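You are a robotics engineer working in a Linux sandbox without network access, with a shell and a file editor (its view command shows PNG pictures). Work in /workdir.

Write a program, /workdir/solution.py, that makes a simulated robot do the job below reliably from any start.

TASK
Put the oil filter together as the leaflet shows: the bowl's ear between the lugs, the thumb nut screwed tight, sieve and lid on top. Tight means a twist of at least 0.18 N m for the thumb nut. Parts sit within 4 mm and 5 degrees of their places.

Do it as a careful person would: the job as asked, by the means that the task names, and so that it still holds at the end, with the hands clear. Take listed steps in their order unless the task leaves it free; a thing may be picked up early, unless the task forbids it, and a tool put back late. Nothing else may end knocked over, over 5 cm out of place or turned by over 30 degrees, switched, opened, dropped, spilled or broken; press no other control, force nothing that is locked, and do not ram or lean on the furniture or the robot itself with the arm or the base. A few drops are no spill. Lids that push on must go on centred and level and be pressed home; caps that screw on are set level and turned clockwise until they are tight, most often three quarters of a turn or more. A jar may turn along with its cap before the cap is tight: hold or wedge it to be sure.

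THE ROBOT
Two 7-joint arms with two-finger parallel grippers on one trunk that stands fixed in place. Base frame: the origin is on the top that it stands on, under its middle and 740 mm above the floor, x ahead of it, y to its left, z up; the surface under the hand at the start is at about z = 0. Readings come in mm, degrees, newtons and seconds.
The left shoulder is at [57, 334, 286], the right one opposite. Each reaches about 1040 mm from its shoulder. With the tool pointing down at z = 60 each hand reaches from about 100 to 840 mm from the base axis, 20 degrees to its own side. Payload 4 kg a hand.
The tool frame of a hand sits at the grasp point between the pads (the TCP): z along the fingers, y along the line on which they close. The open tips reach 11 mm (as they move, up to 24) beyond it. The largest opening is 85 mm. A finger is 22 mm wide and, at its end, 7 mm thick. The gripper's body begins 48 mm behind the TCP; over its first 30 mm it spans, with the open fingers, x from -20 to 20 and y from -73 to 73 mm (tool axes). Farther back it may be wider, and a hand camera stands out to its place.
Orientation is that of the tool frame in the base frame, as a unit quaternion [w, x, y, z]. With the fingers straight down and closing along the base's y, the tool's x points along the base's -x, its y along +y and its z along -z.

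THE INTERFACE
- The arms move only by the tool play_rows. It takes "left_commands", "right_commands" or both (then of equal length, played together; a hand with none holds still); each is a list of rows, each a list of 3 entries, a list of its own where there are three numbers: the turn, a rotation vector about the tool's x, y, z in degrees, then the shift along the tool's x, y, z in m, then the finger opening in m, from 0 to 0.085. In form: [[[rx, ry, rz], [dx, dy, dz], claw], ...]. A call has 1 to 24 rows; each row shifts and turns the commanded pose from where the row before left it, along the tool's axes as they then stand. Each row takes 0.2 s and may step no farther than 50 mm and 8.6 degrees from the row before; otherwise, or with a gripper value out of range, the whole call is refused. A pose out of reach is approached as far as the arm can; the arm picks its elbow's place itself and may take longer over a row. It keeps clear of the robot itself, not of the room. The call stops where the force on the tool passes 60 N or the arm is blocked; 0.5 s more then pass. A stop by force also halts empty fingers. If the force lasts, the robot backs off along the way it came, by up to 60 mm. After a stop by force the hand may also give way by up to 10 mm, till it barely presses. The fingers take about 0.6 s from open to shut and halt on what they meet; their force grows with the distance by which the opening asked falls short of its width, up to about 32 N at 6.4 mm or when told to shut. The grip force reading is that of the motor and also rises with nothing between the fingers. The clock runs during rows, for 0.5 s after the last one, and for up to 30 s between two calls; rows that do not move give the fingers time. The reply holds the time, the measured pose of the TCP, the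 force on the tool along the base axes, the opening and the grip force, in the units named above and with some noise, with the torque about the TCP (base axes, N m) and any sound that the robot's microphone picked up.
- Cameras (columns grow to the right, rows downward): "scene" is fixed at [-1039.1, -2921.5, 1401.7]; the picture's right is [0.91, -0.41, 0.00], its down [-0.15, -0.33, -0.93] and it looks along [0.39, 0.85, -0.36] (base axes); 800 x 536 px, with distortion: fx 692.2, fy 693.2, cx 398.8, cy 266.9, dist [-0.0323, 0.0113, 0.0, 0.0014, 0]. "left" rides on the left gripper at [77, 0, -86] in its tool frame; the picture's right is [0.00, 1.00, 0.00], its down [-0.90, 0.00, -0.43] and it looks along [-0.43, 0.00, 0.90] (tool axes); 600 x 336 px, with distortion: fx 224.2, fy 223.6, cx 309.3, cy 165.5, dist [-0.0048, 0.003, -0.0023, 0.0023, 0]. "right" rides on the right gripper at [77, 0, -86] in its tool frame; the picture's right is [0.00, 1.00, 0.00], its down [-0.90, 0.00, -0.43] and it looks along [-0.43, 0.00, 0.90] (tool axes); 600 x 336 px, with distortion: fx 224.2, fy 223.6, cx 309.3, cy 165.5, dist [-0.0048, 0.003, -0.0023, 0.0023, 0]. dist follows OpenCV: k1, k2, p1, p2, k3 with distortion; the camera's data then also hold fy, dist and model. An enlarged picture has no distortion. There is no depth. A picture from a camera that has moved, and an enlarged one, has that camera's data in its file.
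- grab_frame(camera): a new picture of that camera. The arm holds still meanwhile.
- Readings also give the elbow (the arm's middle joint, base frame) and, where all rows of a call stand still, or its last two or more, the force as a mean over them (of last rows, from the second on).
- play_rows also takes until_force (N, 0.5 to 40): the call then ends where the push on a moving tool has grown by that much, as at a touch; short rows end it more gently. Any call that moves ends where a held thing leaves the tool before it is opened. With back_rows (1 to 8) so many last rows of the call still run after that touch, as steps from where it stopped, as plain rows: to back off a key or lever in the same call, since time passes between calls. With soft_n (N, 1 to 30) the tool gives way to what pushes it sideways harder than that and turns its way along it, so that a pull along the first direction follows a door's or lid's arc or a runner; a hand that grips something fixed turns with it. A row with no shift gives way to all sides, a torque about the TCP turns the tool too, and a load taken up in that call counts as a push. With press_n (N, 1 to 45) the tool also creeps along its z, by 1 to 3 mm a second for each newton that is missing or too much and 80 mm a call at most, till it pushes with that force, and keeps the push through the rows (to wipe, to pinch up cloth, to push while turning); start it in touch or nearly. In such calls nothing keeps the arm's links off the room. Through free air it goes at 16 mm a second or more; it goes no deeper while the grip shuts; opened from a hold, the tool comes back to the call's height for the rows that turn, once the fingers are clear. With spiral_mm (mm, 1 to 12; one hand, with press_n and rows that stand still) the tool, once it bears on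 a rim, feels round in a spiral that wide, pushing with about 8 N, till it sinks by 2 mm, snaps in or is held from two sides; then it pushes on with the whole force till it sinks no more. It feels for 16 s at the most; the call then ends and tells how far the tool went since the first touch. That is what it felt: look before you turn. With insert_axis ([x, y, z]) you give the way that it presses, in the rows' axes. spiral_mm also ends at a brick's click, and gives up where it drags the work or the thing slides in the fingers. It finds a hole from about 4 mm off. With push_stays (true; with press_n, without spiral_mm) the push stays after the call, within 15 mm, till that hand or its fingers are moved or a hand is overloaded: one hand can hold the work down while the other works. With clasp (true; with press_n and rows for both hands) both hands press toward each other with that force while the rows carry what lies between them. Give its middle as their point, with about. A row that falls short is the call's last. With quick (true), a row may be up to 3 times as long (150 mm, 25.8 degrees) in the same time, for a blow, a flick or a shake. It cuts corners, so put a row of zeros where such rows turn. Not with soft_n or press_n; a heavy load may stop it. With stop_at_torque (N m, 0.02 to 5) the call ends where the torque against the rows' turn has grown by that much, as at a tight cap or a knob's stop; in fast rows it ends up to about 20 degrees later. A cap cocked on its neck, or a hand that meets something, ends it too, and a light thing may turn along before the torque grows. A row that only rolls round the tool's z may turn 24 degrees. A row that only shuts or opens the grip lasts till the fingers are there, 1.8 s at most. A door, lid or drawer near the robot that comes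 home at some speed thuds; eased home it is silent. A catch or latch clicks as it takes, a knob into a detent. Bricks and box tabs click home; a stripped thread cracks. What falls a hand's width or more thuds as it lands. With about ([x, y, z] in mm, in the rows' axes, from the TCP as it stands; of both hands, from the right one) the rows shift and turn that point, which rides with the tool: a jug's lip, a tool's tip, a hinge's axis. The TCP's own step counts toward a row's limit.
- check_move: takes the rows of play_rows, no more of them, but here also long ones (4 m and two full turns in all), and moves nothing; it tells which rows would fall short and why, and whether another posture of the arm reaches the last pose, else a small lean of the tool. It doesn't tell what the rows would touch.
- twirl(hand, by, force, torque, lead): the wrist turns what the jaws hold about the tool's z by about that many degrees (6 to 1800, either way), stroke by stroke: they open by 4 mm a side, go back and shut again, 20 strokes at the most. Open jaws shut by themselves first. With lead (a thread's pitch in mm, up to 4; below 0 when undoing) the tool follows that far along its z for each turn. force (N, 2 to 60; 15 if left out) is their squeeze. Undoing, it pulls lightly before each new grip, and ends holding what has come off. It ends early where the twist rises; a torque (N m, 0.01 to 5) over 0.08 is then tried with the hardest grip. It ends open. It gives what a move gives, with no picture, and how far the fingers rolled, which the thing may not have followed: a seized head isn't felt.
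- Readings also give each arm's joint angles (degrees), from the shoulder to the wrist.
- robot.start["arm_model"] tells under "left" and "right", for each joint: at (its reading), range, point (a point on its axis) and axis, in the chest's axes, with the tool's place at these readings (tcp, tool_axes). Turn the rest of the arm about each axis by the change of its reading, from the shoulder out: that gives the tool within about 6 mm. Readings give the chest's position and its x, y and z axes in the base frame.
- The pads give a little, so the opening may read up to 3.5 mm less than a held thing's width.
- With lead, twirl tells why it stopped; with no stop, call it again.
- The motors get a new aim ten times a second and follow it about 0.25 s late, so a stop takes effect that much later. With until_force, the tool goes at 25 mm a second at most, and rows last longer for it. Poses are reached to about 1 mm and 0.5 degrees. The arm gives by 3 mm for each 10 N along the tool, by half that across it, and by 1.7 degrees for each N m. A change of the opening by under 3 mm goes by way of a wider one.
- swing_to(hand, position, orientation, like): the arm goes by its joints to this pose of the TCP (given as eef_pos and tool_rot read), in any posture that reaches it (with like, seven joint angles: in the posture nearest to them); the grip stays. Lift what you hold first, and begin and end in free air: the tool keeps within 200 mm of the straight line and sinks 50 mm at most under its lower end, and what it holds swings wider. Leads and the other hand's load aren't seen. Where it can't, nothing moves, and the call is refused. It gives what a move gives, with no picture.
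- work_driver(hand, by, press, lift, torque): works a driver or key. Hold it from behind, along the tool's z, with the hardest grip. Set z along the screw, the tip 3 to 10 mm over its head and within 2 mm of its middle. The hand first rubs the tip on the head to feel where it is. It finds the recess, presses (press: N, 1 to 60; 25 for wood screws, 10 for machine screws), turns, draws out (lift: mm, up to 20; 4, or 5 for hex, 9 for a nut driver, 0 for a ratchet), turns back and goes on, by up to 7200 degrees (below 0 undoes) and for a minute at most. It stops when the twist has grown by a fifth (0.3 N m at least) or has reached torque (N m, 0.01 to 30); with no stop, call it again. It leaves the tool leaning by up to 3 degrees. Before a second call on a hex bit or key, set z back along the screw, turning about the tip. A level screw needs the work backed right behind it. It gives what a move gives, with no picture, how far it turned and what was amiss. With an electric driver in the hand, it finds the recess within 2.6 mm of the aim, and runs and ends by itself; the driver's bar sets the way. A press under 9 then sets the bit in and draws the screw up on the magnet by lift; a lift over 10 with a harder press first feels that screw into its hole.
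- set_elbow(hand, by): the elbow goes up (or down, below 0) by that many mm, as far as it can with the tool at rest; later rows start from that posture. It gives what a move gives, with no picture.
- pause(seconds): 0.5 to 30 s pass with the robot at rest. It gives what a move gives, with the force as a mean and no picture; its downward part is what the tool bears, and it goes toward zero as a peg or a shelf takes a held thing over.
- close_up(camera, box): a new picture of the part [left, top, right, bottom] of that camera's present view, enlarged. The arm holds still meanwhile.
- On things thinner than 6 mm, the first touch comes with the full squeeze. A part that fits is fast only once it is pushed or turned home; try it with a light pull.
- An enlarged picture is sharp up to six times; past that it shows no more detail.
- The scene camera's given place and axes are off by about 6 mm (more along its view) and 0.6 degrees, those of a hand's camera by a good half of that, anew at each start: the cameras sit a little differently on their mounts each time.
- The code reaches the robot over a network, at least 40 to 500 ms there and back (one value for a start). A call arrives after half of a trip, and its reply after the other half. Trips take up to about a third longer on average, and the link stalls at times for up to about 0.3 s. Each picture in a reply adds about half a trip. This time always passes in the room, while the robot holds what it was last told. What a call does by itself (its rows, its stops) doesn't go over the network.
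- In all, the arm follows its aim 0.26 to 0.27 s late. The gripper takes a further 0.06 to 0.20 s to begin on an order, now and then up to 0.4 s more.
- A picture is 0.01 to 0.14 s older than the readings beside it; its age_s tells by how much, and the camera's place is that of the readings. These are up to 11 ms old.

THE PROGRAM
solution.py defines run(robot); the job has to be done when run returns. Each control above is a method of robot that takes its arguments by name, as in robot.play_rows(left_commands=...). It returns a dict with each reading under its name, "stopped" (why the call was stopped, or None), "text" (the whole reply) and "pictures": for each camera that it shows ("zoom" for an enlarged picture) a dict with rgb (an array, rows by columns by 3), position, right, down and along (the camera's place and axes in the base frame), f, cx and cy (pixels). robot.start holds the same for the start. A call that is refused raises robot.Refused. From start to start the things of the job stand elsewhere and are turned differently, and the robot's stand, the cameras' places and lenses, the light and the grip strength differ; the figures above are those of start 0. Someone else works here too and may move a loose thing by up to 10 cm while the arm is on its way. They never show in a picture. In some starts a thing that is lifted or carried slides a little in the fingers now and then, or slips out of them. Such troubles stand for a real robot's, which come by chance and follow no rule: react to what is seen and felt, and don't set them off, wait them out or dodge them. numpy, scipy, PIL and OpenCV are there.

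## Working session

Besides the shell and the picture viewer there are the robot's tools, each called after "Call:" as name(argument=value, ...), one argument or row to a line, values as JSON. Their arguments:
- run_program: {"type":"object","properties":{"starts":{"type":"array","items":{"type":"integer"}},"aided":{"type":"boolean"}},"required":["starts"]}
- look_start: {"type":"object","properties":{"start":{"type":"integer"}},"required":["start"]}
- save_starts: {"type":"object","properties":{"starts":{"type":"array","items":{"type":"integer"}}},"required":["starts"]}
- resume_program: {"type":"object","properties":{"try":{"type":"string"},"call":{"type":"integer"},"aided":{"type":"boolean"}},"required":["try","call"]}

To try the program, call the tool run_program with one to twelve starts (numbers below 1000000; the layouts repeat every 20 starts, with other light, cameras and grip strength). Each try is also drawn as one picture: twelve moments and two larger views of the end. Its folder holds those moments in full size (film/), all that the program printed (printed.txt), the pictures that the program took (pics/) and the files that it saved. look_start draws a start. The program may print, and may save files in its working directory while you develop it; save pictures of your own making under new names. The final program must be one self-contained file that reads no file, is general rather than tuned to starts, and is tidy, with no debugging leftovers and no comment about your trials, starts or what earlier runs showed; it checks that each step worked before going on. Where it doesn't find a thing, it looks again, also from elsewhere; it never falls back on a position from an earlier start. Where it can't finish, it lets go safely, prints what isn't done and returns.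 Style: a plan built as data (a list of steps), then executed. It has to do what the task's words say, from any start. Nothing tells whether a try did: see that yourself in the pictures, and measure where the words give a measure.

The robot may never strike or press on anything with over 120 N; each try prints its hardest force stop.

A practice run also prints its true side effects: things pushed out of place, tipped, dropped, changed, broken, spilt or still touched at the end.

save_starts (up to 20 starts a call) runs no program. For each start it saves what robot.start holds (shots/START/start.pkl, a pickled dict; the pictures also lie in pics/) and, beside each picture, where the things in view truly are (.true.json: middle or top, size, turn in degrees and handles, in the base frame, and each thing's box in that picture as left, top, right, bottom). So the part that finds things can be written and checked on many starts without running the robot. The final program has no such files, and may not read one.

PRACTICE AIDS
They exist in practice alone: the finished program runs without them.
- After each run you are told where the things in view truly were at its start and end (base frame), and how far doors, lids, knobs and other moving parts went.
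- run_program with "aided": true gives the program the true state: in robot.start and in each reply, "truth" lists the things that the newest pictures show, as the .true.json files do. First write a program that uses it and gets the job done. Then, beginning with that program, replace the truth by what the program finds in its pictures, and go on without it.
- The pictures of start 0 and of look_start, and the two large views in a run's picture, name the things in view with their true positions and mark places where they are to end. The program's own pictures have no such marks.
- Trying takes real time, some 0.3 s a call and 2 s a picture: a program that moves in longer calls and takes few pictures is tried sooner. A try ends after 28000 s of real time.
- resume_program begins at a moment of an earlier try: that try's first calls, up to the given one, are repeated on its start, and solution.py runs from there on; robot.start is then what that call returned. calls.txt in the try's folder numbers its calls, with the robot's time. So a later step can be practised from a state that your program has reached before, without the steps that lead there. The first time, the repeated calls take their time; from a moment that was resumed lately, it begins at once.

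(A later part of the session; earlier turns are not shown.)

```bash
cd /workdir; cat src/a_base.py src/b_parts.py
```

```text
"""Assemble the oil filter as its leaflet shows.

Lengths are in mm, angles in degrees, forces in N, all in the base frame.
A part's own frame has its origin in the middle of its underside, z along its
axis and x toward its ear or handle.
"""
from contextlib import suppress
from dataclasses import astuple, dataclass
from itertools import product

import cv2
import numpy as np
from scipy.spatial.transform import Rotation

# ------------------------------------------------------------------ geometry

UP = np.array([0.0, 0.0, 1.0])


def turn(vector):
    """Rotation matrix of a rotation vector."""
    return cv2.Rodrigues(np.radians(np.asarray(vector, float)))[0]


def turn_vector(matrix):
    return Rotation.from_matrix(matrix).as_rotvec(degrees=True)


def unit(vector):
    return np.asarray(vector, float) / max(np.linalg.norm(vector), 1e-12)


def cross(a, b):
    return np.array([a[1] * b[2] - a[2] * b[1], a[2] * b[0] - a[0] * b[2], a[0] * b[1] - a[1] * b[0]])


def angle_between(a, b):
    return np.degrees(np.arctan2(np.linalg.norm(cross(a, b)), np.dot(a, b)))


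def align(a, b):
    """The shortest rotation that takes direction a to direction b."""
    return turn(unit(cross(a, b)) * angle_between(a, b))


def level(degrees):
    """The horizontal direction with this bearing."""
    return np.array([np.cos(np.radians(degrees)), np.sin(np.radians(degrees)), 0.0])


def bearing(vector):
    return np.degrees(np.arctan2(vector[1], vector[0]))


def wrap(degrees):
    return (degrees + 180.0) % 360.0 - 180.0


def gap(a, b):
    """Horizontal distance."""
    return float(np.hypot(a[0] - b[0], a[1] - b[1]))


class Pose:
    def __init__(self, at, axes=None):
        self.at = np.array(at, float)
        self.axes = np.eye(3) if axes is None else axes

    def __matmul__(self, other):
        return Pose(self.place(other.at), self.axes @ other.axes)

    def place(self, points):
        return np.asarray(points, float) @ self.axes.T + self.at

    def local(self, points):
        return (np.asarray(points, float) - self.at) @ self.axes

    def inverse(self):
        return Pose(-self.at @ self.axes, self.axes.T)

    def shifted(self, shift):
        return Pose(self.at + shift, self.axes)

    def raised(self, height):
        return self.shifted(UP * height)

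    def spun(self, degrees):
        return Pose(self.at, self.axes @ turn([0, 0, degrees]))

    def levelled(self, height):
        """Set upright, about the point at this height on the axis."""
        return Pose(self.place([0, 0, height]) - UP * height, align(self.axis, UP) @ self.axes)

    @property
    def axis(self):
        return self.axes[:, 2]

    @property
    def tilt(self):
        return angle_between(self.axis, UP)

    @property
    def spin(self):
        return bearing(self.axes[:, 0])


def hanging(heading, lean=0.0):
    """Tool axes: fingers down, camera toward `heading`, the tips leant toward the camera's side."""
    return turn([0, 0, heading]) @ np.diag([1.0, -1.0, -1.0]) @ turn([0, lean, 0])


# --------------------------------------------------------------------- parts

def ring(radius, z, gate=(0, 0, 0), flutes=0.0, count=None):
    """Edge samples of a circle: point, tangent and gate.

    A gate (side, radius, z) hides a sample unless its line of sight passes
    inside (side -1) or outside (side 1) that circle.
    """
    count = count or int(np.clip(2 * radius, 24, 96))
    angle = np.linspace(0, 2 * np.pi, count, endpoint=False)
    reach = radius + flutes * np.cos(12 * angle)
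    points = np.stack([reach * np.cos(angle), reach * np.sin(angle), np.full(count, z)], 1)
    along = np.roll(points, -1, 0) - np.roll(points, 1, 0)
    return np.hstack([points, along / np.linalg.norm(along, axis=1)[:, None], np.tile(gate, (count, 1))])


def holes(count, distance, radius, z, gate):
    """Edge samples of a circle of holes."""
    hole = ring(radius, z, gate, count=6)
    return np.vstack([hole + np.r_[distance * level(360 * k / count), np.zeros(6)] for k in range(count)])


def lines(gate, *segments, step=1.0):
    """Edge samples of straight segments and of their mirror images in y."""
    rows = []
    for start, end in np.array(segments, float):
        count = int(np.linalg.norm(end - start) / step) + 1
        for mirror in ([1, 1, 1], [1, -1, 1]):
            rows.append(np.hstack([np.linspace(start, end, count) * mirror,
                                   np.tile(unit(end - start) * mirror, (count, 1)), np.tile(gate, (count, 1))]))
    return np.vstack(rows)


def drum_edges(part, sight, step):
    """Edge samples of a part's body, counted from its middle, as they show toward any direction."""
    across = unit(cross(UP, sight))
    bore = (part.bore, 0, part.height) if part.small else (part.bore, part.height)
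    rows = [ring(radius, z, count=int(2 * np.pi * radius / step) + 2)
            for radius, *ends in (*part.drums, bore) if radius for z in ends]
    rows += [np.r_[side * radius * across + z * UP, UP, 0, 0, 0]
             for radius, low, high in part.drums for z in np.arange(low + 2, high - 1, step) for side in (-1, 1)]
    edges = np.vstack(rows)
    rays = edges[:, None, :3] + np.linspace(1, 1.5 * part.radius, 40)[:, None] * unit(sight)
    radial, z = np.hypot(rays[..., 0], rays[..., 1]), rays[..., 2]
    inside = [(radial < radius - 0.3) & (low + 0.2 < z) & (z < high - 0.2) for radius, low, high in part.drums]
    return edges[~np.any(inside, axis=(0, 2))] - np.r_[part.height / 2 * UP, np.zeros(6)]


@dataclass(frozen=True)
class Paint:
    """Bounds on a surface's look, beside the rest of the picture."""
    shade: tuple = (0, 9)
    redness: tuple = (-6, 6)
    grain: tuple = (0, 9)


@dataclass(frozen=True)
class Grip:
    width: float         # of what the fingers close on
    z: float             # height of the fingertips over the underside
    radius: float = 0.0  # above 0: they close on the wall, this far from the axis
    slant: int = 30      # how far the hand may lean from the axis of a part that has fallen over


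@dataclass(frozen=True, eq=False)
class Part:
    name: str
    radius: float
    height: float
    edges: tuple              # what shows from above, the outline first
    face: tuple               # radius and height at which the paint shows
    paint: Paint = Paint()
    period: float = 0.0       # the turn after which the edges repeat; 0 if they are all round
    marker: object = None     # edges of the ear or handle, which tell how it is turned
    horns: tuple = ()         # what stands out along x: (x, radius, top)
    grips: tuple = ()         # where it can be held, the usual place first
    tubes: tuple = ()         # the room it takes up, if not solid: (inner radius, outer radius, top)
    drums: tuple = ()         # its body, the widest piece first: (radius, bottom, top)
    bore: float = 0.0         # the radius of its hole or mouth
    busy: tuple = (0, 1)      # how densely edges lie on its face, in contrast to the part below it

    @property
    def grip(self):
        return self.grips[0]

    @property
    def small(self):
        """Whether it goes on the stud, inside the bowl."""
        return self.radius < 40

    @property
    def bulk(self):
        """How much coarser a search for it may be than one for a small part."""
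        return 1 if self.small else 2

    def middle(self, pose):
        return pose.place([0, 0, self.height / 2])

    def ground(self, pose):
        """The height of its lowest point."""
        return min(pose.place(ring(radius, z)[:, :3])[:, 2].min() for radius, *ends in self.drums for z in ends)


TEAL, STEEL = Paint(redness=(-60, -6)), Paint(redness=(-6, 30))
SOLID = -99.0  # as an inner radius
POT = Part(
    "oil pot", 66, 100, (ring(65.8, 99.4), ring(63.2, 99.9), ring(63, 4, (-1, 62.5, 100), count=32)), (48, 100), TEAL,
    marker=lines((1, 64, 100), [(72, 14.5, 111), (80, 14.5, 111)], [(72, 8.9, 111), (80, 8.9, 111)],
                 [(84, 5.5, 90), (103, 5.5, 90)]),
    horns=((74, 17, 112), (100, 14, 97), (-79, 14, 105)), tubes=((63, 66, 100),))
BOWL = Part(
    "strainer bowl", 66, 82, (ring(61.9, 82), ring(59, 82), ring(59, 47.5, (-1, 58, 82)), ring(30, 30, (-1, 58, 82))),
    (48, 82), STEEL, marker=lines((1, 63, 82), [(68, 8, 57), (93, 8, 57)], [(94, 1, 57), (94, 7, 57)]),
    horns=((72, 11, 58), (86, 11, 58)), grips=(Grip(8, 38), Grip(3, 70, radius=60.5, slant=60)),
    tubes=((59, 62, 82), (52, 62, 45), (45, 62, 41), (38, 62, 37), (30, 62, 32), (SOLID, 4, 60)),
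    drums=((66, 56, 58), (62, 45, 82), (32.5, 0, 28)), bore=59)
FELT = Part(
    "felt disc", 28.4, 8, (ring(28.4, 7.6), ring(5.25, 8.2)), (23, 8), Paint(shade=(0.7, 9), grain=(0, 0.08)),
    grips=(Grip(56, 1.5),), drums=((28.4, 0, 8),), bore=5.25, busy=(0, 0.19))
CARTRIDGE = Part(
    "charcoal cartridge", 27.5, 22, (ring(27.4, 21.9), ring(5.25, 22.2), ring(27.4, 0.8, (1, 28.5, 22))),
    (18, 22), Paint(shade=(0, 0.6)),
    grips=(Grip(54, 9),), drums=((27.4, 0, 22),), bore=5.25, busy=(0, 0.05))
PLATE = Part(
    "pressure plate", 28.3, 13,
    (ring(28.1, 1.6, (1, 11, 13)), ring(4.75, 12.7), ring(9.8, 12.7), holes(16, 22.9, 2.15, 2, (1, 11, 13))),
    (23, 2), Paint(shade=(0.35, 9), grain=(0.02, 9)), period=22.5,
    grips=(Grip(20, 3.5),), drums=((28.1, 0, 2), (9.8, 2, 13)), bore=4.75, busy=(0.14, 1))
NUT = Part(
    "thumb nut", 16, 18,
    (ring(15.25, 17.6, (-1, 18, 28), 0.72, 72), ring(4.25, 18.1), ring(14.75, 18.1, (1, 17.5, 28), 0.72, 72),
     ring(15.15, 5.5, (1, 17, 18), 0.72, 72)), (10, 18), Paint(redness=(14, 99)), period=30,
    grips=(Grip(31, 4),), drums=((15.3, 5.5, 18), (9, 0, 5.5)), bore=4.25, busy=(0, 0.12))
SIEVE = Part(
    "crumb sieve", 63.5, 26,
    (ring(54.8, 26), ring(63.45, 14.5, (1, 58.5, 26)), ring(57.5, 26), ring(54.9, 2.2, (-1, 54, 26))), (35, 26), STEEL,
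    grips=(Grip(3, 15.5, radius=56.2, slant=60),), drums=((63.45, 12, 14.5), (57.5, 0, 26)), bore=54.8)
LID = Part(
    "oil pot lid", 60, 37, (ring(60, 9, (1, 15, 36)), ring(13.4, 35.8)), (42, 15), TEAL,
    grips=(Grip(27, 24, slant=60),), tubes=((SOLID, 60, 16), (SOLID, 14, 37)),
    drums=((60, 7, 9), (13.4, 28, 36), (53, 0, 7)))
PARTS = (LID, POT, BOWL, SIEVE, NUT, CARTRIDGE, FELT, PLATE)  # the plainest to see first

# The leaflet leans back on its stand. Its frame lies at the middle of its foot, with x toward its back.
LEAFLET_HALF_WIDTH, LEAFLET_DEPTH, LEAFLET_HEIGHT, LEAFLET_SLOPE = 210.0, 196.0, 265.0, np.sqrt(3)
LEAFLET_EDGES = lines((0, 0, 0), [(4, 0, 6.5), (4, 210, 6.5)], [(4, 210, 6.5), (130, 210, 225)],
                      [(51, 0, 88), (51, 200, 88)], [(95, 0, 164), (95, 200, 164)], [(8, 0, 13), (130, 0, 225)],
                      [(51, 100.5, 88), (130, 100.5, 225)], step=10)
```

```bash
cd /workdir; cat src/c_view.py
```

```text
# -------------------------------------------------------------------- vision

CAMERA_ON_TOOL = Pose([77, 0, -86], turn([0, -25.5, 0]) @ turn([0, 0, 90]))


def tip_reach(opening):
    """How far the fingertips stand beyond the TCP at this opening."""
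    return float(np.interp(opening, [0, 20, 30, 42, 55, 70, 85], [24.2, 24.2, 23.6, 22.3, 20.0, 16.2, 10.9]))


def box_corners(xs, ys, zs):
    return np.array([(x, y, z) for x in xs for y in ys for z in zs], float)


def finger_boxes(opening):
    """Both fingers' pads, backs and knuckles, as bounds along the tool's axes."""
    tip, half = tip_reach(opening), opening / 2
    return [((-x, x), (side * half, side * (half + thickness)), (tip - start, tip - end))
            for side in (-1, 1) for x, thickness, start, end in ((11, 7.5, 0, 39), (8, 14.5, 5, 42), (15, 34, 41, 56))]


class View:
    """A hand camera's picture. `mount` (shift and turn) corrects the camera's given pose."""

    def __init__(self, picture, mount, opening):
        self.rgb = np.ascontiguousarray(picture["rgb"], np.uint8)
        self.lab = cv2.cvtColor(self.rgb.astype(np.float32) / 255, cv2.COLOR_RGB2Lab)
        self.smooth = cv2.GaussianBlur(self.lab, (0, 0), 0.7)
        self.sharp = edge_directions(self.smooth, 0.8)
        self.focal = np.array([picture["f"], picture.get("fy", picture["f"])], float)
        self.centre = np.array([picture["cx"], picture["cy"]], float)
        self.dist = np.array(picture.get("dist", np.zeros(5)), float)
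        axes = np.array([picture[name] for name in ("right", "down", "along")], float).T
        self.given = Pose(picture["position"], Rotation.from_matrix(axes).as_matrix())
        self.tool = self.given @ CAMERA_ON_TOOL.inverse()
        self.remount(mount)
        self.free = np.zeros(self.rgb.shape[:2], np.uint8)
        self.free[3:-3, 3:-3] = 1
        self.hide_fingers(opening)
        self.typical = np.median(self.lab[self.free > 0], axis=0)

    def remount(self, mount):
        self.camera = self.given @ Pose(mount[:3], turn(mount[3:]))

    def project(self, points):
        local = self.camera.local(points)
        depth = np.maximum(local[..., 2], 1.0)
        x, y = np.clip(local[..., 0] / depth, -4, 4), np.clip(local[..., 1] / depth, -4, 4)
        if self.dist.any():
            k1, k2, p1, p2, k3 = self.dist
            r2 = np.minimum(x * x + y * y, 4.0)
            gain = 1 + r2 * (k1 + r2 * (k2 + r2 * k3))
            x, y = (x * gain + 2 * p1 * x * y + p2 * (r2 + 2 * x * x),
                    y * gain + 2 * p2 * x * y + p1 * (r2 + 2 * y * y))
        return np.stack([x, y], -1) * self.focal + self.centre

    def scale(self, point):
        """Pixels for each mm at this point."""
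        return self.focal[0] / max(self.camera.local(point)[2], 20.0)

    @staticmethod
    def read(image, pixels):
        pixels = np.asarray(pixels, np.float32)
        count = pixels.size // 2
        grid = np.resize(pixels, (count // 1024 + 1, min(count, 1024), 2))
        values = cv2.remap(image, grid, None, cv2.INTER_LINEAR).reshape((-1,) + image.shape[2:])
        return values[:count].reshape(pixels.shape[:-1] + image.shape[2:])

    def sees(self, pixels):
        return self.read(self.free, pixels) > 0

    def hide(self, points):
        """Mask what lies behind the convex body with these corners."""
        cv2.fillConvexPoly(self.free, cv2.convexHull(np.round(self.project(points)).astype(np.int32)), 0)
        self.layers = {}

    def hide_part(self, part, pose):
        self.hide(pose.place(np.vstack([ring(part.radius + 1, z)[:, :3] for z in (0, part.height)])))

    def hide_horns(self, part, pose):
        for x, radius, top in part.horns:
            self.hide(pose.place(box_corners((x - radius, x + radius), (-radius, radius), (max(top - 75, 0), top))))

    def hide_edges(self, part, pose):
        """Mask the rings of a part, and leave what lies between them."""
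        for edge in part.edges[:3] if part.small else part.edges:
            line = np.round(self.project(pose.place(edge[:, :3]))).astype(np.int32)
            cv2.polylines(self.free, [line], True, 0, int(2 * self.scale(pose.at)) + 2)
        self.layers = {}

    def hide_fingers(self, opening):
        for box in finger_boxes(opening):
            self.hide(self.tool.place(box_corners(*[(min(span) - 1.5, max(span) + 1.5) for span in box])))
        for side in (-1, 1):
            knuckle = box_corners((-20, 20), side * (opening / 2 + np.array([1, 36])), [tip_reach(opening) - 46])
            self.hide(self.tool.place(np.vstack([knuckle, box_corners((-20, 20), (side * 5, side * 75), [-75])])))
        self.hide(self.tool.place(box_corners((-21, 21), (-24, 24), (-47, -75))))

    def directions(self, blur):
        """Edge strength (0 to 1) times the cosine and sine of twice the edge's direction."""
        if blur not in self.layers:
            self.layers[blur] = cv2.GaussianBlur(self.sharp * self.free[..., None], (0, 0), blur)
        return self.layers[blur]


def edge_directions(lab, faint):
    """Only sharp edges count, so shadows and highlights mostly drop out."""
    gx = cv2.Scharr(lab, cv2.CV_32F, 1, 0) / 32
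    gy = cv2.Scharr(lab, cv2.CV_32F, 0, 1) / 32
    power = (gx * gx + gy * gy).sum(2) + 1e-6
    slope = np.sqrt(power)
    ridge = np.maximum(slope - cv2.morphologyEx(slope, cv2.MORPH_OPEN, np.ones((5, 5), np.uint8)), 0) ** 2
    strength = ridge / (cv2.dilate(ridge, np.ones((3, 3), np.uint8)) + faint ** 2)
    return np.dstack([(gx * gx - gy * gy).sum(2), (2 * gx * gy).sum(2)]) * (strength / power)[..., None]


def unhidden(view, edges, pose):
    """Which edge samples the part itself leaves in sight."""
    eye = pose.local(view.camera.at)
    points, side, radius, z = edges[:, :3], edges[:, 6], edges[:, 7], edges[:, 8]
    share = (z - points[:, 2]) / np.maximum(eye[2] - points[:, 2], 1.0)
    crossing = points[:, :2] + share[:, None] * (eye[:2] - points[:, :2])
    return side * (np.linalg.norm(crossing, axis=1) - radius) >= 0


def spread_out(points, at, axes):
    """The points as each of many poses places them."""
    return at[:, None] + points @ axes.transpose(0, 2, 1)


def edge_scores(view, edges, at, axes, blur):
    """How well each of many poses lays the edges on the picture's edges."""
    points = spread_out(edges[:, :3], at, axes)
    pixels = view.project(points)
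    along = view.project(points + edges[:, 3:6] @ axes.transpose(0, 2, 1)) - pixels
    dx, dy = along[..., 0], along[..., 1]
    found = view.read(view.directions(blur), pixels)
    return ((found[..., 0] * (dy * dy - dx * dx) - found[..., 1] * 2 * dx * dy) / (dx * dx + dy * dy + 1e-9)).mean(1)


def trace(view, edges, pose, reach):
    """The picture's nearest edge, within `reach` pixels, for each sample in sight."""
    pixels = view.project(pose.place(edges[:, :3]))
    along = view.project(pose.place(edges[:, :3] + edges[:, 3:6])) - pixels
    along /= np.linalg.norm(along, axis=1)[:, None] + 1e-9
    normal = along[:, ::-1] * [-1, 1]
    steps = np.arange(-reach - 0.75, reach + 0.76, 0.25)
    line = pixels[:, None] + steps[None, :, None] * normal[:, None]
    profile = sum(view.read(view.smooth, line + k * along[:, None]) for k in (-1.5, 0, 1.5)) / 3
    slope = np.linalg.norm(profile[:, 4:] - profile[:, :-4], axis=2)
    offsets = steps[3:-3]
    peak = (slope[:, 1:-1] >= slope[:, :-2]) & (slope[:, 1:-1] > slope[:, 2:])
    best = np.argmax(peak * np.sqrt(slope[:, 1:-1]) * (1 - 0.6 * (offsets / (reach + 0.1)) ** 2), 1)
    row = np.arange(len(edges))
    before, top, after = slope[row, best], slope[row, best + 1], slope[row, best + 2]
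    offset = offsets[best] + 0.125 * np.clip((after - before) / np.maximum(2 * top - before - after, 1e-6), -1, 1)
    in_sight = view.sees(pixels) & unhidden(view, edges, pose)
    return pixels + offset[:, None] * normal, normal, in_sight, in_sight & peak[row, best] & (top > 1.0)


@dataclass
class Fit:
    pose: Pose
    support: float  # share of the edges in sight that the picture confirms
    seen: float     # share of the edges in sight


def descend(misses, start, tolerance, rounds=4):
    """Robust least squares, tied weakly to zero. `misses` takes a stack of parameter vectors."""
    best, probes = start, np.vstack([np.zeros(len(start)), 1e-3 * np.eye(len(start))])
    for _ in range(rounds):
        values = misses(best + probes)
        slopes = (values[1:] - values[0]) / 1e-3
        weighted = slopes / (tolerance ** 2 + values[0] ** 2)
        best = best - np.linalg.solve(weighted @ slopes.T + 0.5 * np.eye(len(best)), weighted @ values[0] + 0.5 * best)
    return best


def fit_edges(view, edges, guess, spread, frame=np.eye(3)):
    """Fit a part's pose. `spread` holds the doubt in the guess: three shifts and three turns in `frame`."""
    spread = np.array(spread, float)
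    free = spread > 0
    pivot = guess.place([0, 0, edges[:, 2].max()])
    scale = view.scale(pivot)

    def posed(changes):
        full = np.zeros((len(changes), 6))
        full[:, free] = changes * spread[free]
        spins = Rotation.from_rotvec(full[:, 3:] @ frame.T, degrees=True).as_matrix()
        return pivot + full[:, :3] @ frame.T + spins @ (guess.at - pivot), spins @ guess.axes

    def pose_of(change):
        at, axes = posed(change[None])
        return Pose(at[0], axes[0])

    def settle(change):
        """Pull the edges onto the traced ones."""
        for reach in (1.5, 1.0, 0.7, 0.6):
            found, normal, in_sight, hit = trace(view, edges, pose_of(change), max(reach * scale, 1.5))

            def misses(changes):
                return ((view.project(spread_out(edges[hit, :3], *posed(changes))) - found[hit]) * normal[hit]).sum(2)

            change = descend(misses, change, max(0.15 * scale, 0.3))
        close = np.exp(-(misses(change[None])[0] / max(0.35 * scale, 0.7)) ** 4).sum()
        seen = in_sight.sum()
        return close - 0.5 * change @ change, Fit(pose_of(change), close / max(seen, 1), seen / len(facing_us))

    facing_us = edges[unhidden(view, edges, guess)]
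    sparse = facing_us[::1 + len(facing_us) // 160]
    if len(sparse) < 8:
        return Fit(guess, 0.0, 0.0)
    # Several islands of a random search narrow down on the best poses, on ever sharper edges.
    random = np.random.default_rng(0)
    islands = random.normal(size=(5, 1000, free.sum())) * np.linspace(0.6, 1.4, 5)[:, None, None]
    for blur in (1.5, 1.2, 1.0, 0.8, 0.6, 0.5, 0.4, 0.3):
        changes = islands.reshape(-1, free.sum())
        scores = edge_scores(view, sparse, *posed(changes), max(round(blur * scale * 2) / 2, 0.5))
        order = np.argsort(-(scores * (1 - 0.01 * (changes ** 2).sum(1))).reshape(5, -1), axis=1)
        best = np.take_along_axis(islands, order[:, :16, None], axis=1)
        first, second, third = (best[:, random.integers(16, size=200)] for _ in range(3))
        islands = np.hstack([best, first + 0.6 * (second - third) + random.normal(size=first.shape) * 0.04])
    return max((settle(change) for change in best[:, 0]), key=lambda result: result[0])[1]


def fit_part(view, part, guess, spread, frame=np.eye(3)):
    """`spread` holds three shifts and two tilts."""
    return fit_edges(view, np.vstack(part.edges), guess, [*spread, part.period / 2], frame)


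def fit_spin(view, part, pose, support, within=180.0):
    """The pose, turned about its axis till the ear or handle lies on the picture's; None with less support."""
    spins = np.arange(-within, within, 0.2)
    poses = [pose.spun(spin) for spin in spins]
    scores = edge_scores(view, part.marker, np.array([p.at for p in poses]), np.array([p.axes for p in poses]),
                         max(round(view.scale(pose.at) * 0.8) / 2, 0.5))
    best = poses[int(np.argmax(scores))]
    fit = fit_edges(view, part.marker, best, [0, 0, 0, 0, 0, 0.3], best.axes)
    return fit.pose if fit.support > support and fit.seen > 0.5 else None


def fit_any_way(views, part, middles):
    """The pose of a part that lies any way up with its middle near one of these points, or None."""
    def scores(at, axes, blur, step):
        joint_score, middle = 1.0, at.mean(0)
        for view in views:
            edges = drum_edges(part, (view.camera.at - middle) @ axes[0], step)
            pixels = max(round(blur * view.scale(middles[len(middles) // 2]) * 2) / 2, 0.5)
            found = np.maximum(edge_scores(view, edges, at, axes, pixels) * (pixels + 0.5), 0)
            joint_score *= (found + 0.03) * np.sqrt(len(edges) * step / part.radius)
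        return joint_score ** (1 / len(views))

    guesses, fits, random = [], [], np.random.default_rng(0)
    for tilt in np.arange(7.5, 180 if part in (PLATE, NUT) else 90, 15):
        for heading in np.linspace(0, 360, int(24 * np.sin(np.radians(tilt))) + 1, endpoint=False):
            axes = turn(tilt * level(heading))
            found = scores(middles, axes[None], 2 * part.bulk, part.radius / 2.5)
            guesses.append((found.max(), Pose(middles[np.argmax(found)], axes)))
    for _, pose in sorted(guesses, key=lambda guess: -guess[0])[:16]:
        for blur in [*[4.0, 3.2, 2.5] * (not part.small), 2.0, 1.5, 1.2, 1.0, 0.8, 0.6, 0.5, 0.4, 0.3, 0.3]:
            steps = random.normal(size=(150, 6)) * blur * [0.7, 0.7, 1.2, *[60 / part.radius] * 3]
            steps[0] = 0
            at, axes = pose.at + steps[:, :3], Rotation.from_rotvec(steps[:, 3:], degrees=True).as_matrix() @ pose.axes
            found = scores(at, axes, blur, 2.5 * part.bulk)
            pose = Pose(at[np.argmax(found)], axes[np.argmax(found)])
        fits.append((found.max(), pose))
    score, pose = max(fits, key=lambda fit: fit[0])
    pose = pose @ Pose(-part.height / 2 * UP)
    return pose if score > 0.6 * part.bulk and part.ground(pose) > -6 else None


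def fit_mount(sightings, rim):
    """The camera's mount that best explains one ring, seen in several (view, pose) pairs, and the worst view's miss."""
    doubt = np.array([4, 4, 4, 0.5, 0.5, 0.5, 10, 10, 10, 3, 3, 0.003])
    middle = np.mean([pose.at for _, pose in sightings], 0)
    traces = [(view, *trace(view, rim, pose, 2.0)) for view, pose in sightings]

    def misses_by_view(change):
        mount, shift, tilt, growth = np.split(change * doubt, [6, 9, 11])
        points = Pose(middle + shift, turn([*tilt, 0])).place(rim[:, :3] * (1 + growth))
        for view, found, normal, _, hit in traces:
            view.remount(mount)
            yield ((view.project(points) - found) * normal).sum(1)[hit]

    change = np.zeros(len(doubt))
    for tolerance in (3.0, 1.0, 0.4):
        change = descend(lambda changes: np.array([np.concatenate(list(misses_by_view(c))) for c in changes]),
                         change, tolerance, rounds=6)
    return (change * doubt)[:6], max(np.median(np.abs(miss)) for miss in misses_by_view(change))


def painted_as(view, part, patches):
    """Which of many patches, each a ring of points, show the part's paint."""
    pixels = view.project(patches)
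    lab, free = view.read(view.smooth, pixels), view.sees(pixels)
    share = free / np.maximum(free.sum(1, keepdims=True), 1)
    light, red = (lab[..., 0] * share).sum(1), (lab[..., 1] * share).sum(1)
    grain = (np.abs(lab[..., 0] - np.roll(lab[..., 0], 1, 1)) * share * np.roll(free, 1, 1)).sum(1) / (light + 1)
    looks = (light / view.typical[0], red - view.typical[1], grain)
    return (free.mean(1) > 0.45) & np.all([(low <= look) & (look <= high)
                                          for look, (low, high) in zip(looks, astuple(part.paint))], axis=0)


def patch(radius, z):
    return ring(radius, z, count=14)[:, :3]


def table_grid(step, z):
    return np.mgrid[30:760:step, -560:800:step, :1].reshape(3, -1).T + z * UP


def likely_places(view, part, z=4.0):
    """Upright poses that the part may have in this picture, with their scores, the best first."""
    step = 2.0 if part is NUT else 3.0
    edges = np.vstack([edge[::len(edge) // count] for edge, count in zip(part.edges, (28, 8))])
    blur = max(round(2 * 0.7 * step * view.focal[0] / (view.camera.at[2] - part.height)) / 2, 1.0)
    grid = table_grid(step, z)
    grid = grid[view.sees(view.project(grid + part.face[1] * UP))]
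    places, scores = [], []
    for at in np.array_split(grid, len(grid) // 8000 + 1):
        at = at[painted_as(view, part, at[:, None] + patch(*part.face))] if len(at) else at
        if len(at):
            places.append(at)
            scores.append(edge_scores(view, edges, at, np.eye(3)[None], blur) * (blur + 0.5))
    found = []
    if places:
        places, scores = np.vstack(places), np.concatenate(scores)
        while len(found) < 3 and scores.max() > 0:
            best = np.argmax(scores)
            found.append((Pose(places[best]), scores[best]))
            scores = np.where(np.linalg.norm(places - places[best], axis=1) < part.radius, 0, scores)
    return found


def likely_heap(view, part, near):
    """Where a part that has fallen over may have its middle: on its paint, amid edges of all directions; or None."""
    size = part.radius * view.scale(near)
    blur = round(0.6 * size)
    mixed = (cv2.GaussianBlur(np.linalg.norm(view.sharp, axis=2) * view.free, (0, 0), blur)
             - np.linalg.norm(view.directions(blur), axis=2))
    grid = table_grid(4.0, 0.75 * part.radius)
    grid = grid[np.linalg.norm(grid[:, :2] - near[:2], axis=1) < 300]
    scores = (size * view.read(mixed, view.project(grid))
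              * painted_as(view, part, grid[:, None] + patch(0.4 * part.radius, 0)))
    return grid[np.argmax(scores)] if scores.max() > (1.0 if part.small else 2.2) else None


def fit_leaflet(view):
    """The leaflet's pose, or None."""
    def best_of(at, spins, edges, blur):
        axes = Rotation.from_rotvec(np.outer(spins, UP), degrees=True).as_matrix()
        scores = edge_scores(view, edges, at, axes, blur)
        return Pose(at[np.argmax(scores)], axes[np.argmax(scores)]), scores.max()

    grid = table_grid(8.0, 0.0)
    grid = grid[(grid[:, 0] > 300) & (np.abs(grid[:, 1] - 150) < 350)]
    steps = np.random.default_rng(0).normal(size=(1000, 4)) * [4, 4, 0, 2]
    fits = []
    for spin in range(-12, 13, 6):
        rough = best_of(grid, np.full(len(grid), spin), LEAFLET_EDGES[::3], 2.5)[0]
        fits.append(best_of(rough.at + steps[:, :3], spin + steps[:, 3], LEAFLET_EDGES, 1.0))
    pose, score = max(fits, key=lambda fit: fit[1])
    return pose if score > 0.15 else None


def edge_density(view, points):
    pixels = view.project(points)
    return np.where(view.sees(pixels), np.linalg.norm(view.read(view.sharp, pixels), axis=1), 0.03).mean()


def clutter(view, part, grasp):
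    """How much of the ground on which the fingers come down and close shows edges."""
    half = part.grip.width / 2
    zone = np.mgrid[-12:12.1:1, half + 3:half + 16:1, :1].reshape(3, -1).T
    return edge_density(view, grasp.place(np.vstack([zone, -zone]) + (tip_reach(part.grip.width) + part.grip.z) * UP))


def shows_face(view, part, pose):
    """Whether the picture shows a small part's face at this pose, rather than the part below it."""
    face = np.vstack([ring(share * part.radius, part.face[1], count=60)[:, :3] for share in np.linspace(0.4, 0.85, 14)])
    return part.busy[0] <= edge_density(view, pose.place(face)) <= part.busy[1]
```

```bash
cd /workdir; cat src/d_arm.py src/e_room.py
```

```text
# ---------------------------------------------------------------------- arms

UPPER_ARM, FOREARM, HAND = 420.9, 314.3, 309.5
NEAREST, FARTHEST = 252.0, 728.0  # from the shoulder to the wrist
WIDEST_ROLL = 158.0
SHOULDERS = {"left": np.array([60.0, 330.0, 286.0]), "right": np.array([60.0, -330.0, 286.0])}
HAND_BOXES = (((-20, 20), (-73, 73), (-48, -78)), ((-40, 40), (-42, 42), (-78, -310)),
              ((40, 100), (-24, 24), (-76, -118)), ((-56, -30), (-25, 25), (-75, -120)),
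              ((0, 82), (-45, 45), (-132, -178)))
STILL = (np.zeros(3), np.zeros(3))
SHORT = "it fell short"


class Hitch(Exception):
    """A step went wrong and is to be tried again."""


def hand_points(opening):
    """Points that fill the hand, in the tool frame."""
    return np.vstack([box_corners(*[np.linspace(a, b, int(abs(b - a) / step) + 2) for a, b in box])
                      for boxes, step in ((finger_boxes(opening), 12), (HAND_BOXES, 28)) for box in boxes])


def facing(point, distance, heading, lean, aside=0.0, up=0.0):
    """The tool pose from which the camera sees the point, at these angles off its axis."""
    axes = hanging(heading, lean)
    sight = distance * unit([np.tan(np.radians(aside)), -np.tan(np.radians(up)), 1])
    return Pose(point - axes @ CAMERA_ON_TOOL.place(sight), axes)


class Arm:
    """One arm with its gripper and camera."""

    def __init__(self, robot, side, readings, room):
        self.robot, self.side, self.readings, self.room = robot, side, readings, room
        self.sign = 1 if side == "left" else -1
        self.shoulder = SHOULDERS[side]
        self.lens = robot.start["pictures"][side]
        self.rest = Pose([230, 600 * self.sign, 380], hanging(60 * self.sign))
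        self.mount = np.zeros(6)  # of the camera, see View
        self.bias = np.zeros(3)   # of the position reading, which is less exact than the camera's
        self.opening = 85.0
        self.load = None          # the part in the fingers
        self.hold = None          # its pose in the tool frame
        self.span = 0.0           # its width between the fingers
        self.balked_at = []       # poses that it failed to reach

    def reading(self, name):
        return np.array(self.readings[f"{self.side}_{name}"], float)

    @property
    def pose(self):
        return Pose(self.reading("eef_pos") + self.bias,
                    Rotation.from_quat(np.roll(self.reading("tool_rot"), -1)).as_matrix())

    @property
    def width(self):
        return float(self.reading("width"))

    def call(self, name, **arguments):
        try:
            reply = getattr(self.robot, name)(**arguments)
        except self.robot.Refused as refusal:
            raise Hitch(f"{name} was refused: {refusal}") from None
        self.readings.update(reply)
        return reply

    def outline(self):
        """Points of the hand and its load, in the tool frame."""
        points = [hand_points(self.width)]
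        if self.load:
            rings = [(radius, z) for radius, *ends in self.load.drums for z in ends] + [(self.load.radius / 2, 0)]
            points += [self.hold.place(ring(radius, z, count=24)[:, :3]) for radius, z in rings]
            points += [self.hold.place([[x + radius, 0, top - 5]]) for x, radius, top in self.load.horns]
        return np.vstack(points)

    def outward(self, point):
        return bearing(point - self.shoulder)

    def roll(self, pose):
        """The camera's heading, counted from the direction in which the arm reaches out."""
        upright = align(pose.axis, -UP) @ pose.axes
        return wrap(bearing(upright[:, 0]) - self.outward(pose.at))

    def elbow(self, wrist):
        """The elbow's highest place for this place of the wrist."""
        span, out = np.linalg.norm(wrist - self.shoulder), unit(wrist - self.shoulder)
        along = np.clip((UPPER_ARM ** 2 - FOREARM ** 2 + span ** 2) / (2 * span), 0, UPPER_ARM)
        return self.shoulder + along * out + np.sqrt(UPPER_ARM ** 2 - along ** 2) * unit(UP - out[2] * out)

    def strain(self, pose):
        """0 for an easy pose, more near the joints' stops, infinite beyond them."""
        wrist = pose.place([0, 0, -HAND])
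        span = np.linalg.norm(wrist - self.shoulder)
        if not NEAREST < span < FARTHEST or gap(wrist, self.shoulder) < 90:
            return np.inf
        if gap(wrist, self.shoulder * [1, -1, 1]) < 150:  # the other arm stands there
            return np.inf
        forearm = unit(wrist - self.elbow(wrist))
        hinge = cross(forearm, pose.axis)
        bend = angle_between(forearm, pose.axis)
        twist = angle_between(hinge, cross(UP, wrist - self.shoulder))
        roll = max(angle_between(hinge, -pose.axes[:, 1]), abs(self.roll(pose)))
        if not 6 < bend < 112 or twist > 100 or roll > WIDEST_ROLL:
            return np.inf
        return (max(290 - span, span - 700, 0) / 20 + max(20 - bend, bend - 100, 0) / 10
                + max(twist - 30, 0) / 40 + max(roll - 120, 0) / 40
                + sum(2 + 2 * (angle_between(pose.axes[:, 0], other.axes[:, 0]) < 40)
                      for other in self.balked_at if np.linalg.norm(pose.at - other.at) < 110))

    def course(self, goal, low):
        """Poses on the way to the goal, round the robot's posts; the wrist never rolls through its stop.

        With `low` the hand turns first and rises last, if the arm allows, so that a load is never high for long.
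        """
        start = self.pose
        last_joint = -self.sign * self.reading("joint angles")[6]
        first_roll, last_roll = last_joint + wrap(self.roll(start) - last_joint), self.roll(goal)
        first_lean, last_lean = (turn_vector(align(-UP, pose.axis)) for pose in (start, goal))
        turning = (abs(last_roll - first_roll + wrap(self.outward(goal.at) - self.outward(start.at)))
                   + np.linalg.norm(last_lean - first_lean))
        moves = int(gap(start.at, goal.at) / 28) + 1
        rows, poses = max(moves, int(turning / 7.5) + 1), []
        for row in range(rows + 1):
            turned, moved = row / rows, max(1 - (rows - row) / moves, 0) if low else row / rows
            at = start.at + moved * (goal.at - start.at)
            if low and row < rows:
                at[2] = min(at[2], start.at[2])
            for post, berth in ((np.zeros(3), 230.0), *((shoulder, 270.0) for shoulder in SHOULDERS.values())):
                berth = min(berth, gap(start.at, post) + 600 * moved, gap(goal.at, post) + 600 * (1 - moved))
                at[0] = max(at[0], post[0] + np.sqrt(max(berth ** 2 - (at[1] - post[1]) ** 2, 0)))
            poses.append(Pose(at, turn(first_lean + turned * (last_lean - first_lean))
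                              @ hanging(self.outward(at) + first_roll + turned * (last_roll - first_roll))))
        return self.course(goal, low=False) if low and max(map(self.strain, poses)) == np.inf else poses

    def play(self, rows, **options):
        """Play (turn, shift) rows; returns why the call was stopped, or None."""
        commands = [[np.asarray(spin, float).tolist(), (np.asarray(shift) / 1000).tolist(), self.opening / 1000]
                    for spin, shift in rows]
        stopped = self.call("play_rows", **{f"{self.side}_commands": commands}, **options)["stopped"]
        if self.load and self.width < 0.5 * self.span:
            lost, self.load = self.load, None
            self.room.note_fall(lost, self.pose @ self.hold)
            raise Hitch(f"the {lost.name} has left the fingers")
        return stopped

    def follow(self, goals, step=35.0, **options):
        """Go straight from pose to pose; returns why the hand stopped short, or None."""
        poses = [self.pose]
        for goal in goals:
            start = poses[-1]
            change = start.inverse() @ goal
            spin = turn_vector(change.axes)
            count = int(max(np.linalg.norm(change.at) / step, np.linalg.norm(spin) / 8.4)) + 1
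            poses += [start @ Pose(share * change.at, turn(share * spin)) for share in np.arange(1, count + 1) / count]
        for first in range(0, len(poses) - 1, 24):
            stretch = poses[first:first + 25]
            changes = [a.inverse() @ b for a, b in zip(stretch, stretch[1:])]
            stopped = self.play([(turn_vector(change.axes), change.at) for change in changes], **options)
            miss = stretch[-1].inverse() @ self.pose
            if stopped or np.linalg.norm(miss.at) > 8 or np.linalg.norm(turn_vector(miss.axes)) > 3:
                if not stopped and not options and np.linalg.norm(self.reading("wrist_force")) > 10:
                    self.play([(-turn_vector(change.axes), change.inverse().at) for change in changes[::-1]])
                    return "it met something and went back"
                return stopped or SHORT
        return None

    def move(self, *goals, step=35.0):
        stopped = self.follow(goals, step)
        if stopped == SHORT and np.linalg.norm(self.pose.at - goals[-1].at) < 20:  # a push had left the arm bent
            stopped = self.follow(goals[-1:], step)
        if stopped:
            self.balked_at.append(goals[-1])
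            raise Hitch(f"the {self.side} hand was held up: {stopped}")

    def feel(self, goal, step=2.0, force=5.0):
        """Go gently to the goal or to the first touch; returns whether something was touched."""
        return bool(self.follow([goal], step, until_force=force))

    def home_in(self, goal, tolerance):
        """Make up for the miss that a move has left."""
        for _ in range(4):
            if np.linalg.norm(self.pose.at - goal.at) < tolerance or self.feel(goal, step=4):
                break

    def grip(self, opening):
        if opening != self.opening:
            self.opening = float(opening)
            self.play([STILL])

    def release(self, opening):
        self.load = None
        self.grip(opening)

    def lift_elbow(self):
        if np.linalg.norm(self.reading("elbow") - self.elbow(self.pose.place([0, 0, -HAND]))) > 90:
            self.call("set_elbow", hand=self.side, by=300)

    @property
    def wound_up(self):
        """Whether the joints that turn the links about themselves have drifted toward their stops."""
        return np.any(np.abs(self.reading("joint angles")[[0, 2, 4]]) > [110, 90, 90])

    def unwind(self):
        """Take the plainest posture for the pose at rest."""
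        easy = [-self.sign * self.outward(self.rest.at), 1, 0, 94, 0, 87, -self.sign * self.roll(self.rest)]
        self.call("swing_to", hand=self.side, position=self.rest.at.tolist(), like=np.round(easy, 1).tolist(),
                  orientation=np.roll(Rotation.from_matrix(self.rest.axes).as_quat(), 1).tolist())

    def look(self, point=None, radius=0.0):
        """A picture, enlarged to show this radius round a point if one is given."""
        if point is None:
            picture = self.call("grab_frame", camera=self.side)["pictures"][self.side]
        else:
            lens = self.lens
            size = np.array(lens["rgb"].shape[1::-1], float)
            local = (self.pose @ CAMERA_ON_TOOL).local(point)
            depth = max(local[2], 20.0)
            span = 2 * lens["f"] * radius * np.linalg.norm(local) / depth ** 2
            half = size / 2 * np.clip(span / size[1], 1 / 5, 1)
            middle = np.clip([lens["cx"], lens["cy"]] + lens["f"] * local[:2] / depth, half, size - half)
            box = np.round(np.r_[middle - half, middle + half]).astype(int).tolist()
            picture = self.call("close_up", camera=self.side, box=box)["pictures"]["zoom"]
        view = View(picture, self.mount, self.width)
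        self.bias = view.tool.at - self.reading("eef_pos")
        return view


# ---------------------------------------------------------------------- room

# The robot's own posts and the bracket on its mast: x, y, inner radius, outer radius, top.
POSTS = ((60, 330, SOLID, 55, 420), (60, -330, SOLID, 55, 420), (0, 0, SOLID, 47, 420), (35, 0, SOLID, 36, 110))
BACK_WALL, LEFT_WALL = 212.0, 600.0  # counted from the middle of the leaflet's foot


def tube_distance(points, tubes):
    """How far a body with these points keeps from upright tubes: outside each, inside it or over it."""
    x, y, inner, outer, top = np.array(tubes, float).T
    radial, above = np.hypot(points[:, :1] - x, points[:, 1:2] - y), points[:, 2:] - top
    return np.maximum(np.maximum(radial - outer, above).min(0), np.maximum(inner - radial, above).min(0)).min()


def round_posts(poses, outline):
    """The course, bent forward where the outline would pass close to the posts."""
    first, last = (tube_distance(pose.place(outline), POSTS) for pose in (poses[0], poses[-1]))
    bent = []
    for index, pose in enumerate(poses):
        berth = min(30, first + 6 * index, last + 6 * (len(poses) - 1 - index))
        while tube_distance(pose.place(outline), POSTS) < berth:
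            pose = pose.shifted([5, 0, 0])
        bent.append(pose)
    return bent


class Room:
    """What is known to stand where."""

    def __init__(self):
        self.places = {}    # part: pose
        self.homes = {}     # part: where it was first found
        self.pile = [POT]   # what is put together so far
        self.leaflet = None

    def put(self, part, pose):
        """Note a part's pose. The pile moves as one."""
        if part in self.pile and part in self.places:
            before = self.places[part]
            spin = pose.spin - before.spin if part.marker is not None else 0
            for other in self.pile:
                self.places[other] = self.places[other].shifted((pose.at - before.at) * [1, 1, 0]).spun(spin)
        self.places[part] = pose
        self.homes.setdefault(part, pose)

    def add_to_pile(self, part):
        self.pile.append(part)
        if not part.small:
            for other in self.pile:
                pose = self.places[other]
                self.places[other] = Pose([*self.places[part].at[:2], pose.at[2]], pose.axes)

    def note_fall(self, part, pose):
        """A part that left the fingers at this pose is taken to lie straight below."""
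        top = max(self.places[other].at[2] + other.height for other in self.pile)
        on_pile = not part.small and gap(pose.at, self.places[POT].at) < 90
        self.places[part] = Pose([*pose.at[:2], top - (56 if part is BOWL else 8) if on_pile else 4.0],
                                 turn([0, 0, pose.spin]))

    def aloft(self, part):
        """Whether a big part was last known to be on the pile."""
        return not part.small and part in self.places and self.places[part].at[2] > 35

    def columns(self, skip=(), leeway=0.0):
        """All parts as upright tubes (x, y, inner radius, outer radius, top); the pile gets more room by `leeway`."""
        rows = []
        for part, pose in self.places.items():
            if part not in skip:
                rise = part.radius * np.sin(np.radians(pose.tilt))
                for inner, outer, top in part.tubes or [(SOLID, part.radius, part.height)]:
                    span = (SOLID, outer + leeway) if leeway and part in self.pile else (inner, outer)
                    rows.append((*part.middle(pose)[:2], *span, pose.at[2] + rise + top))
                rows += [(*pose.place([x, 0, 0])[:2], SOLID, radius, pose.at[2] + top) for x, radius, top in part.horns]
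        return rows

    def distance(self, points, columns, walls=True):
        """How far the points keep from these columns, from the leaflet and from the walls."""
        nearest = tube_distance(points, columns) if columns else np.inf
        if self.leaflet is None:
            return min(nearest, points[:, 2].min() - LEAFLET_HEIGHT)
        x, y, z = self.leaflet.local(points).T
        outside = np.max([np.abs(y) - LEAFLET_HALF_WIDTH, -x, x - LEAFLET_DEPTH, z - LEAFLET_HEIGHT,
                          (z - LEAFLET_SLOPE * x) / 2], axis=0)
        return min(nearest, outside.min(), min(BACK_WALL - x.max(), LEFT_WALL - y.max()) if walls else np.inf)

    def crowding(self, points, skip=(), ample=15.0):
        """0 with ample room round the points, more with less, infinite where they would touch."""
        distance = self.distance(points, self.columns(skip) + list(POSTS))
        return np.interp(distance / ample, [0, 0.3, 0.6, 1], [7, 1.5, 0.5, 0]) if distance > 1 else np.inf

    def headway(self, points, load):
        """By how much the points must be raised to pass over everything. A load is kept low."""
        columns = self.columns([load], leeway=25.0 if load else 100.0)
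        lift = max((60 if load else 130) - points[:, 2].min(), 0)
        while self.distance(points + UP * lift, columns, walls=False) < 20:
            lift += 8
        return lift

    def mask(self, view, skip=()):
        """Hide the leaflet and the known parts in a picture."""
        if self.leaflet is not None:
            width = (-LEAFLET_HALF_WIDTH - 2, LEAFLET_HALF_WIDTH + 2)
            view.hide(self.leaflet.place(np.vstack([
                box_corners([0], width, [0]), box_corners([LEAFLET_HEIGHT / LEAFLET_SLOPE], width, [LEAFLET_HEIGHT])])))
        for part, pose in self.places.items():
            if part not in skip:
                view.hide_part(part, pose)
                view.hide_horns(part, pose)
```

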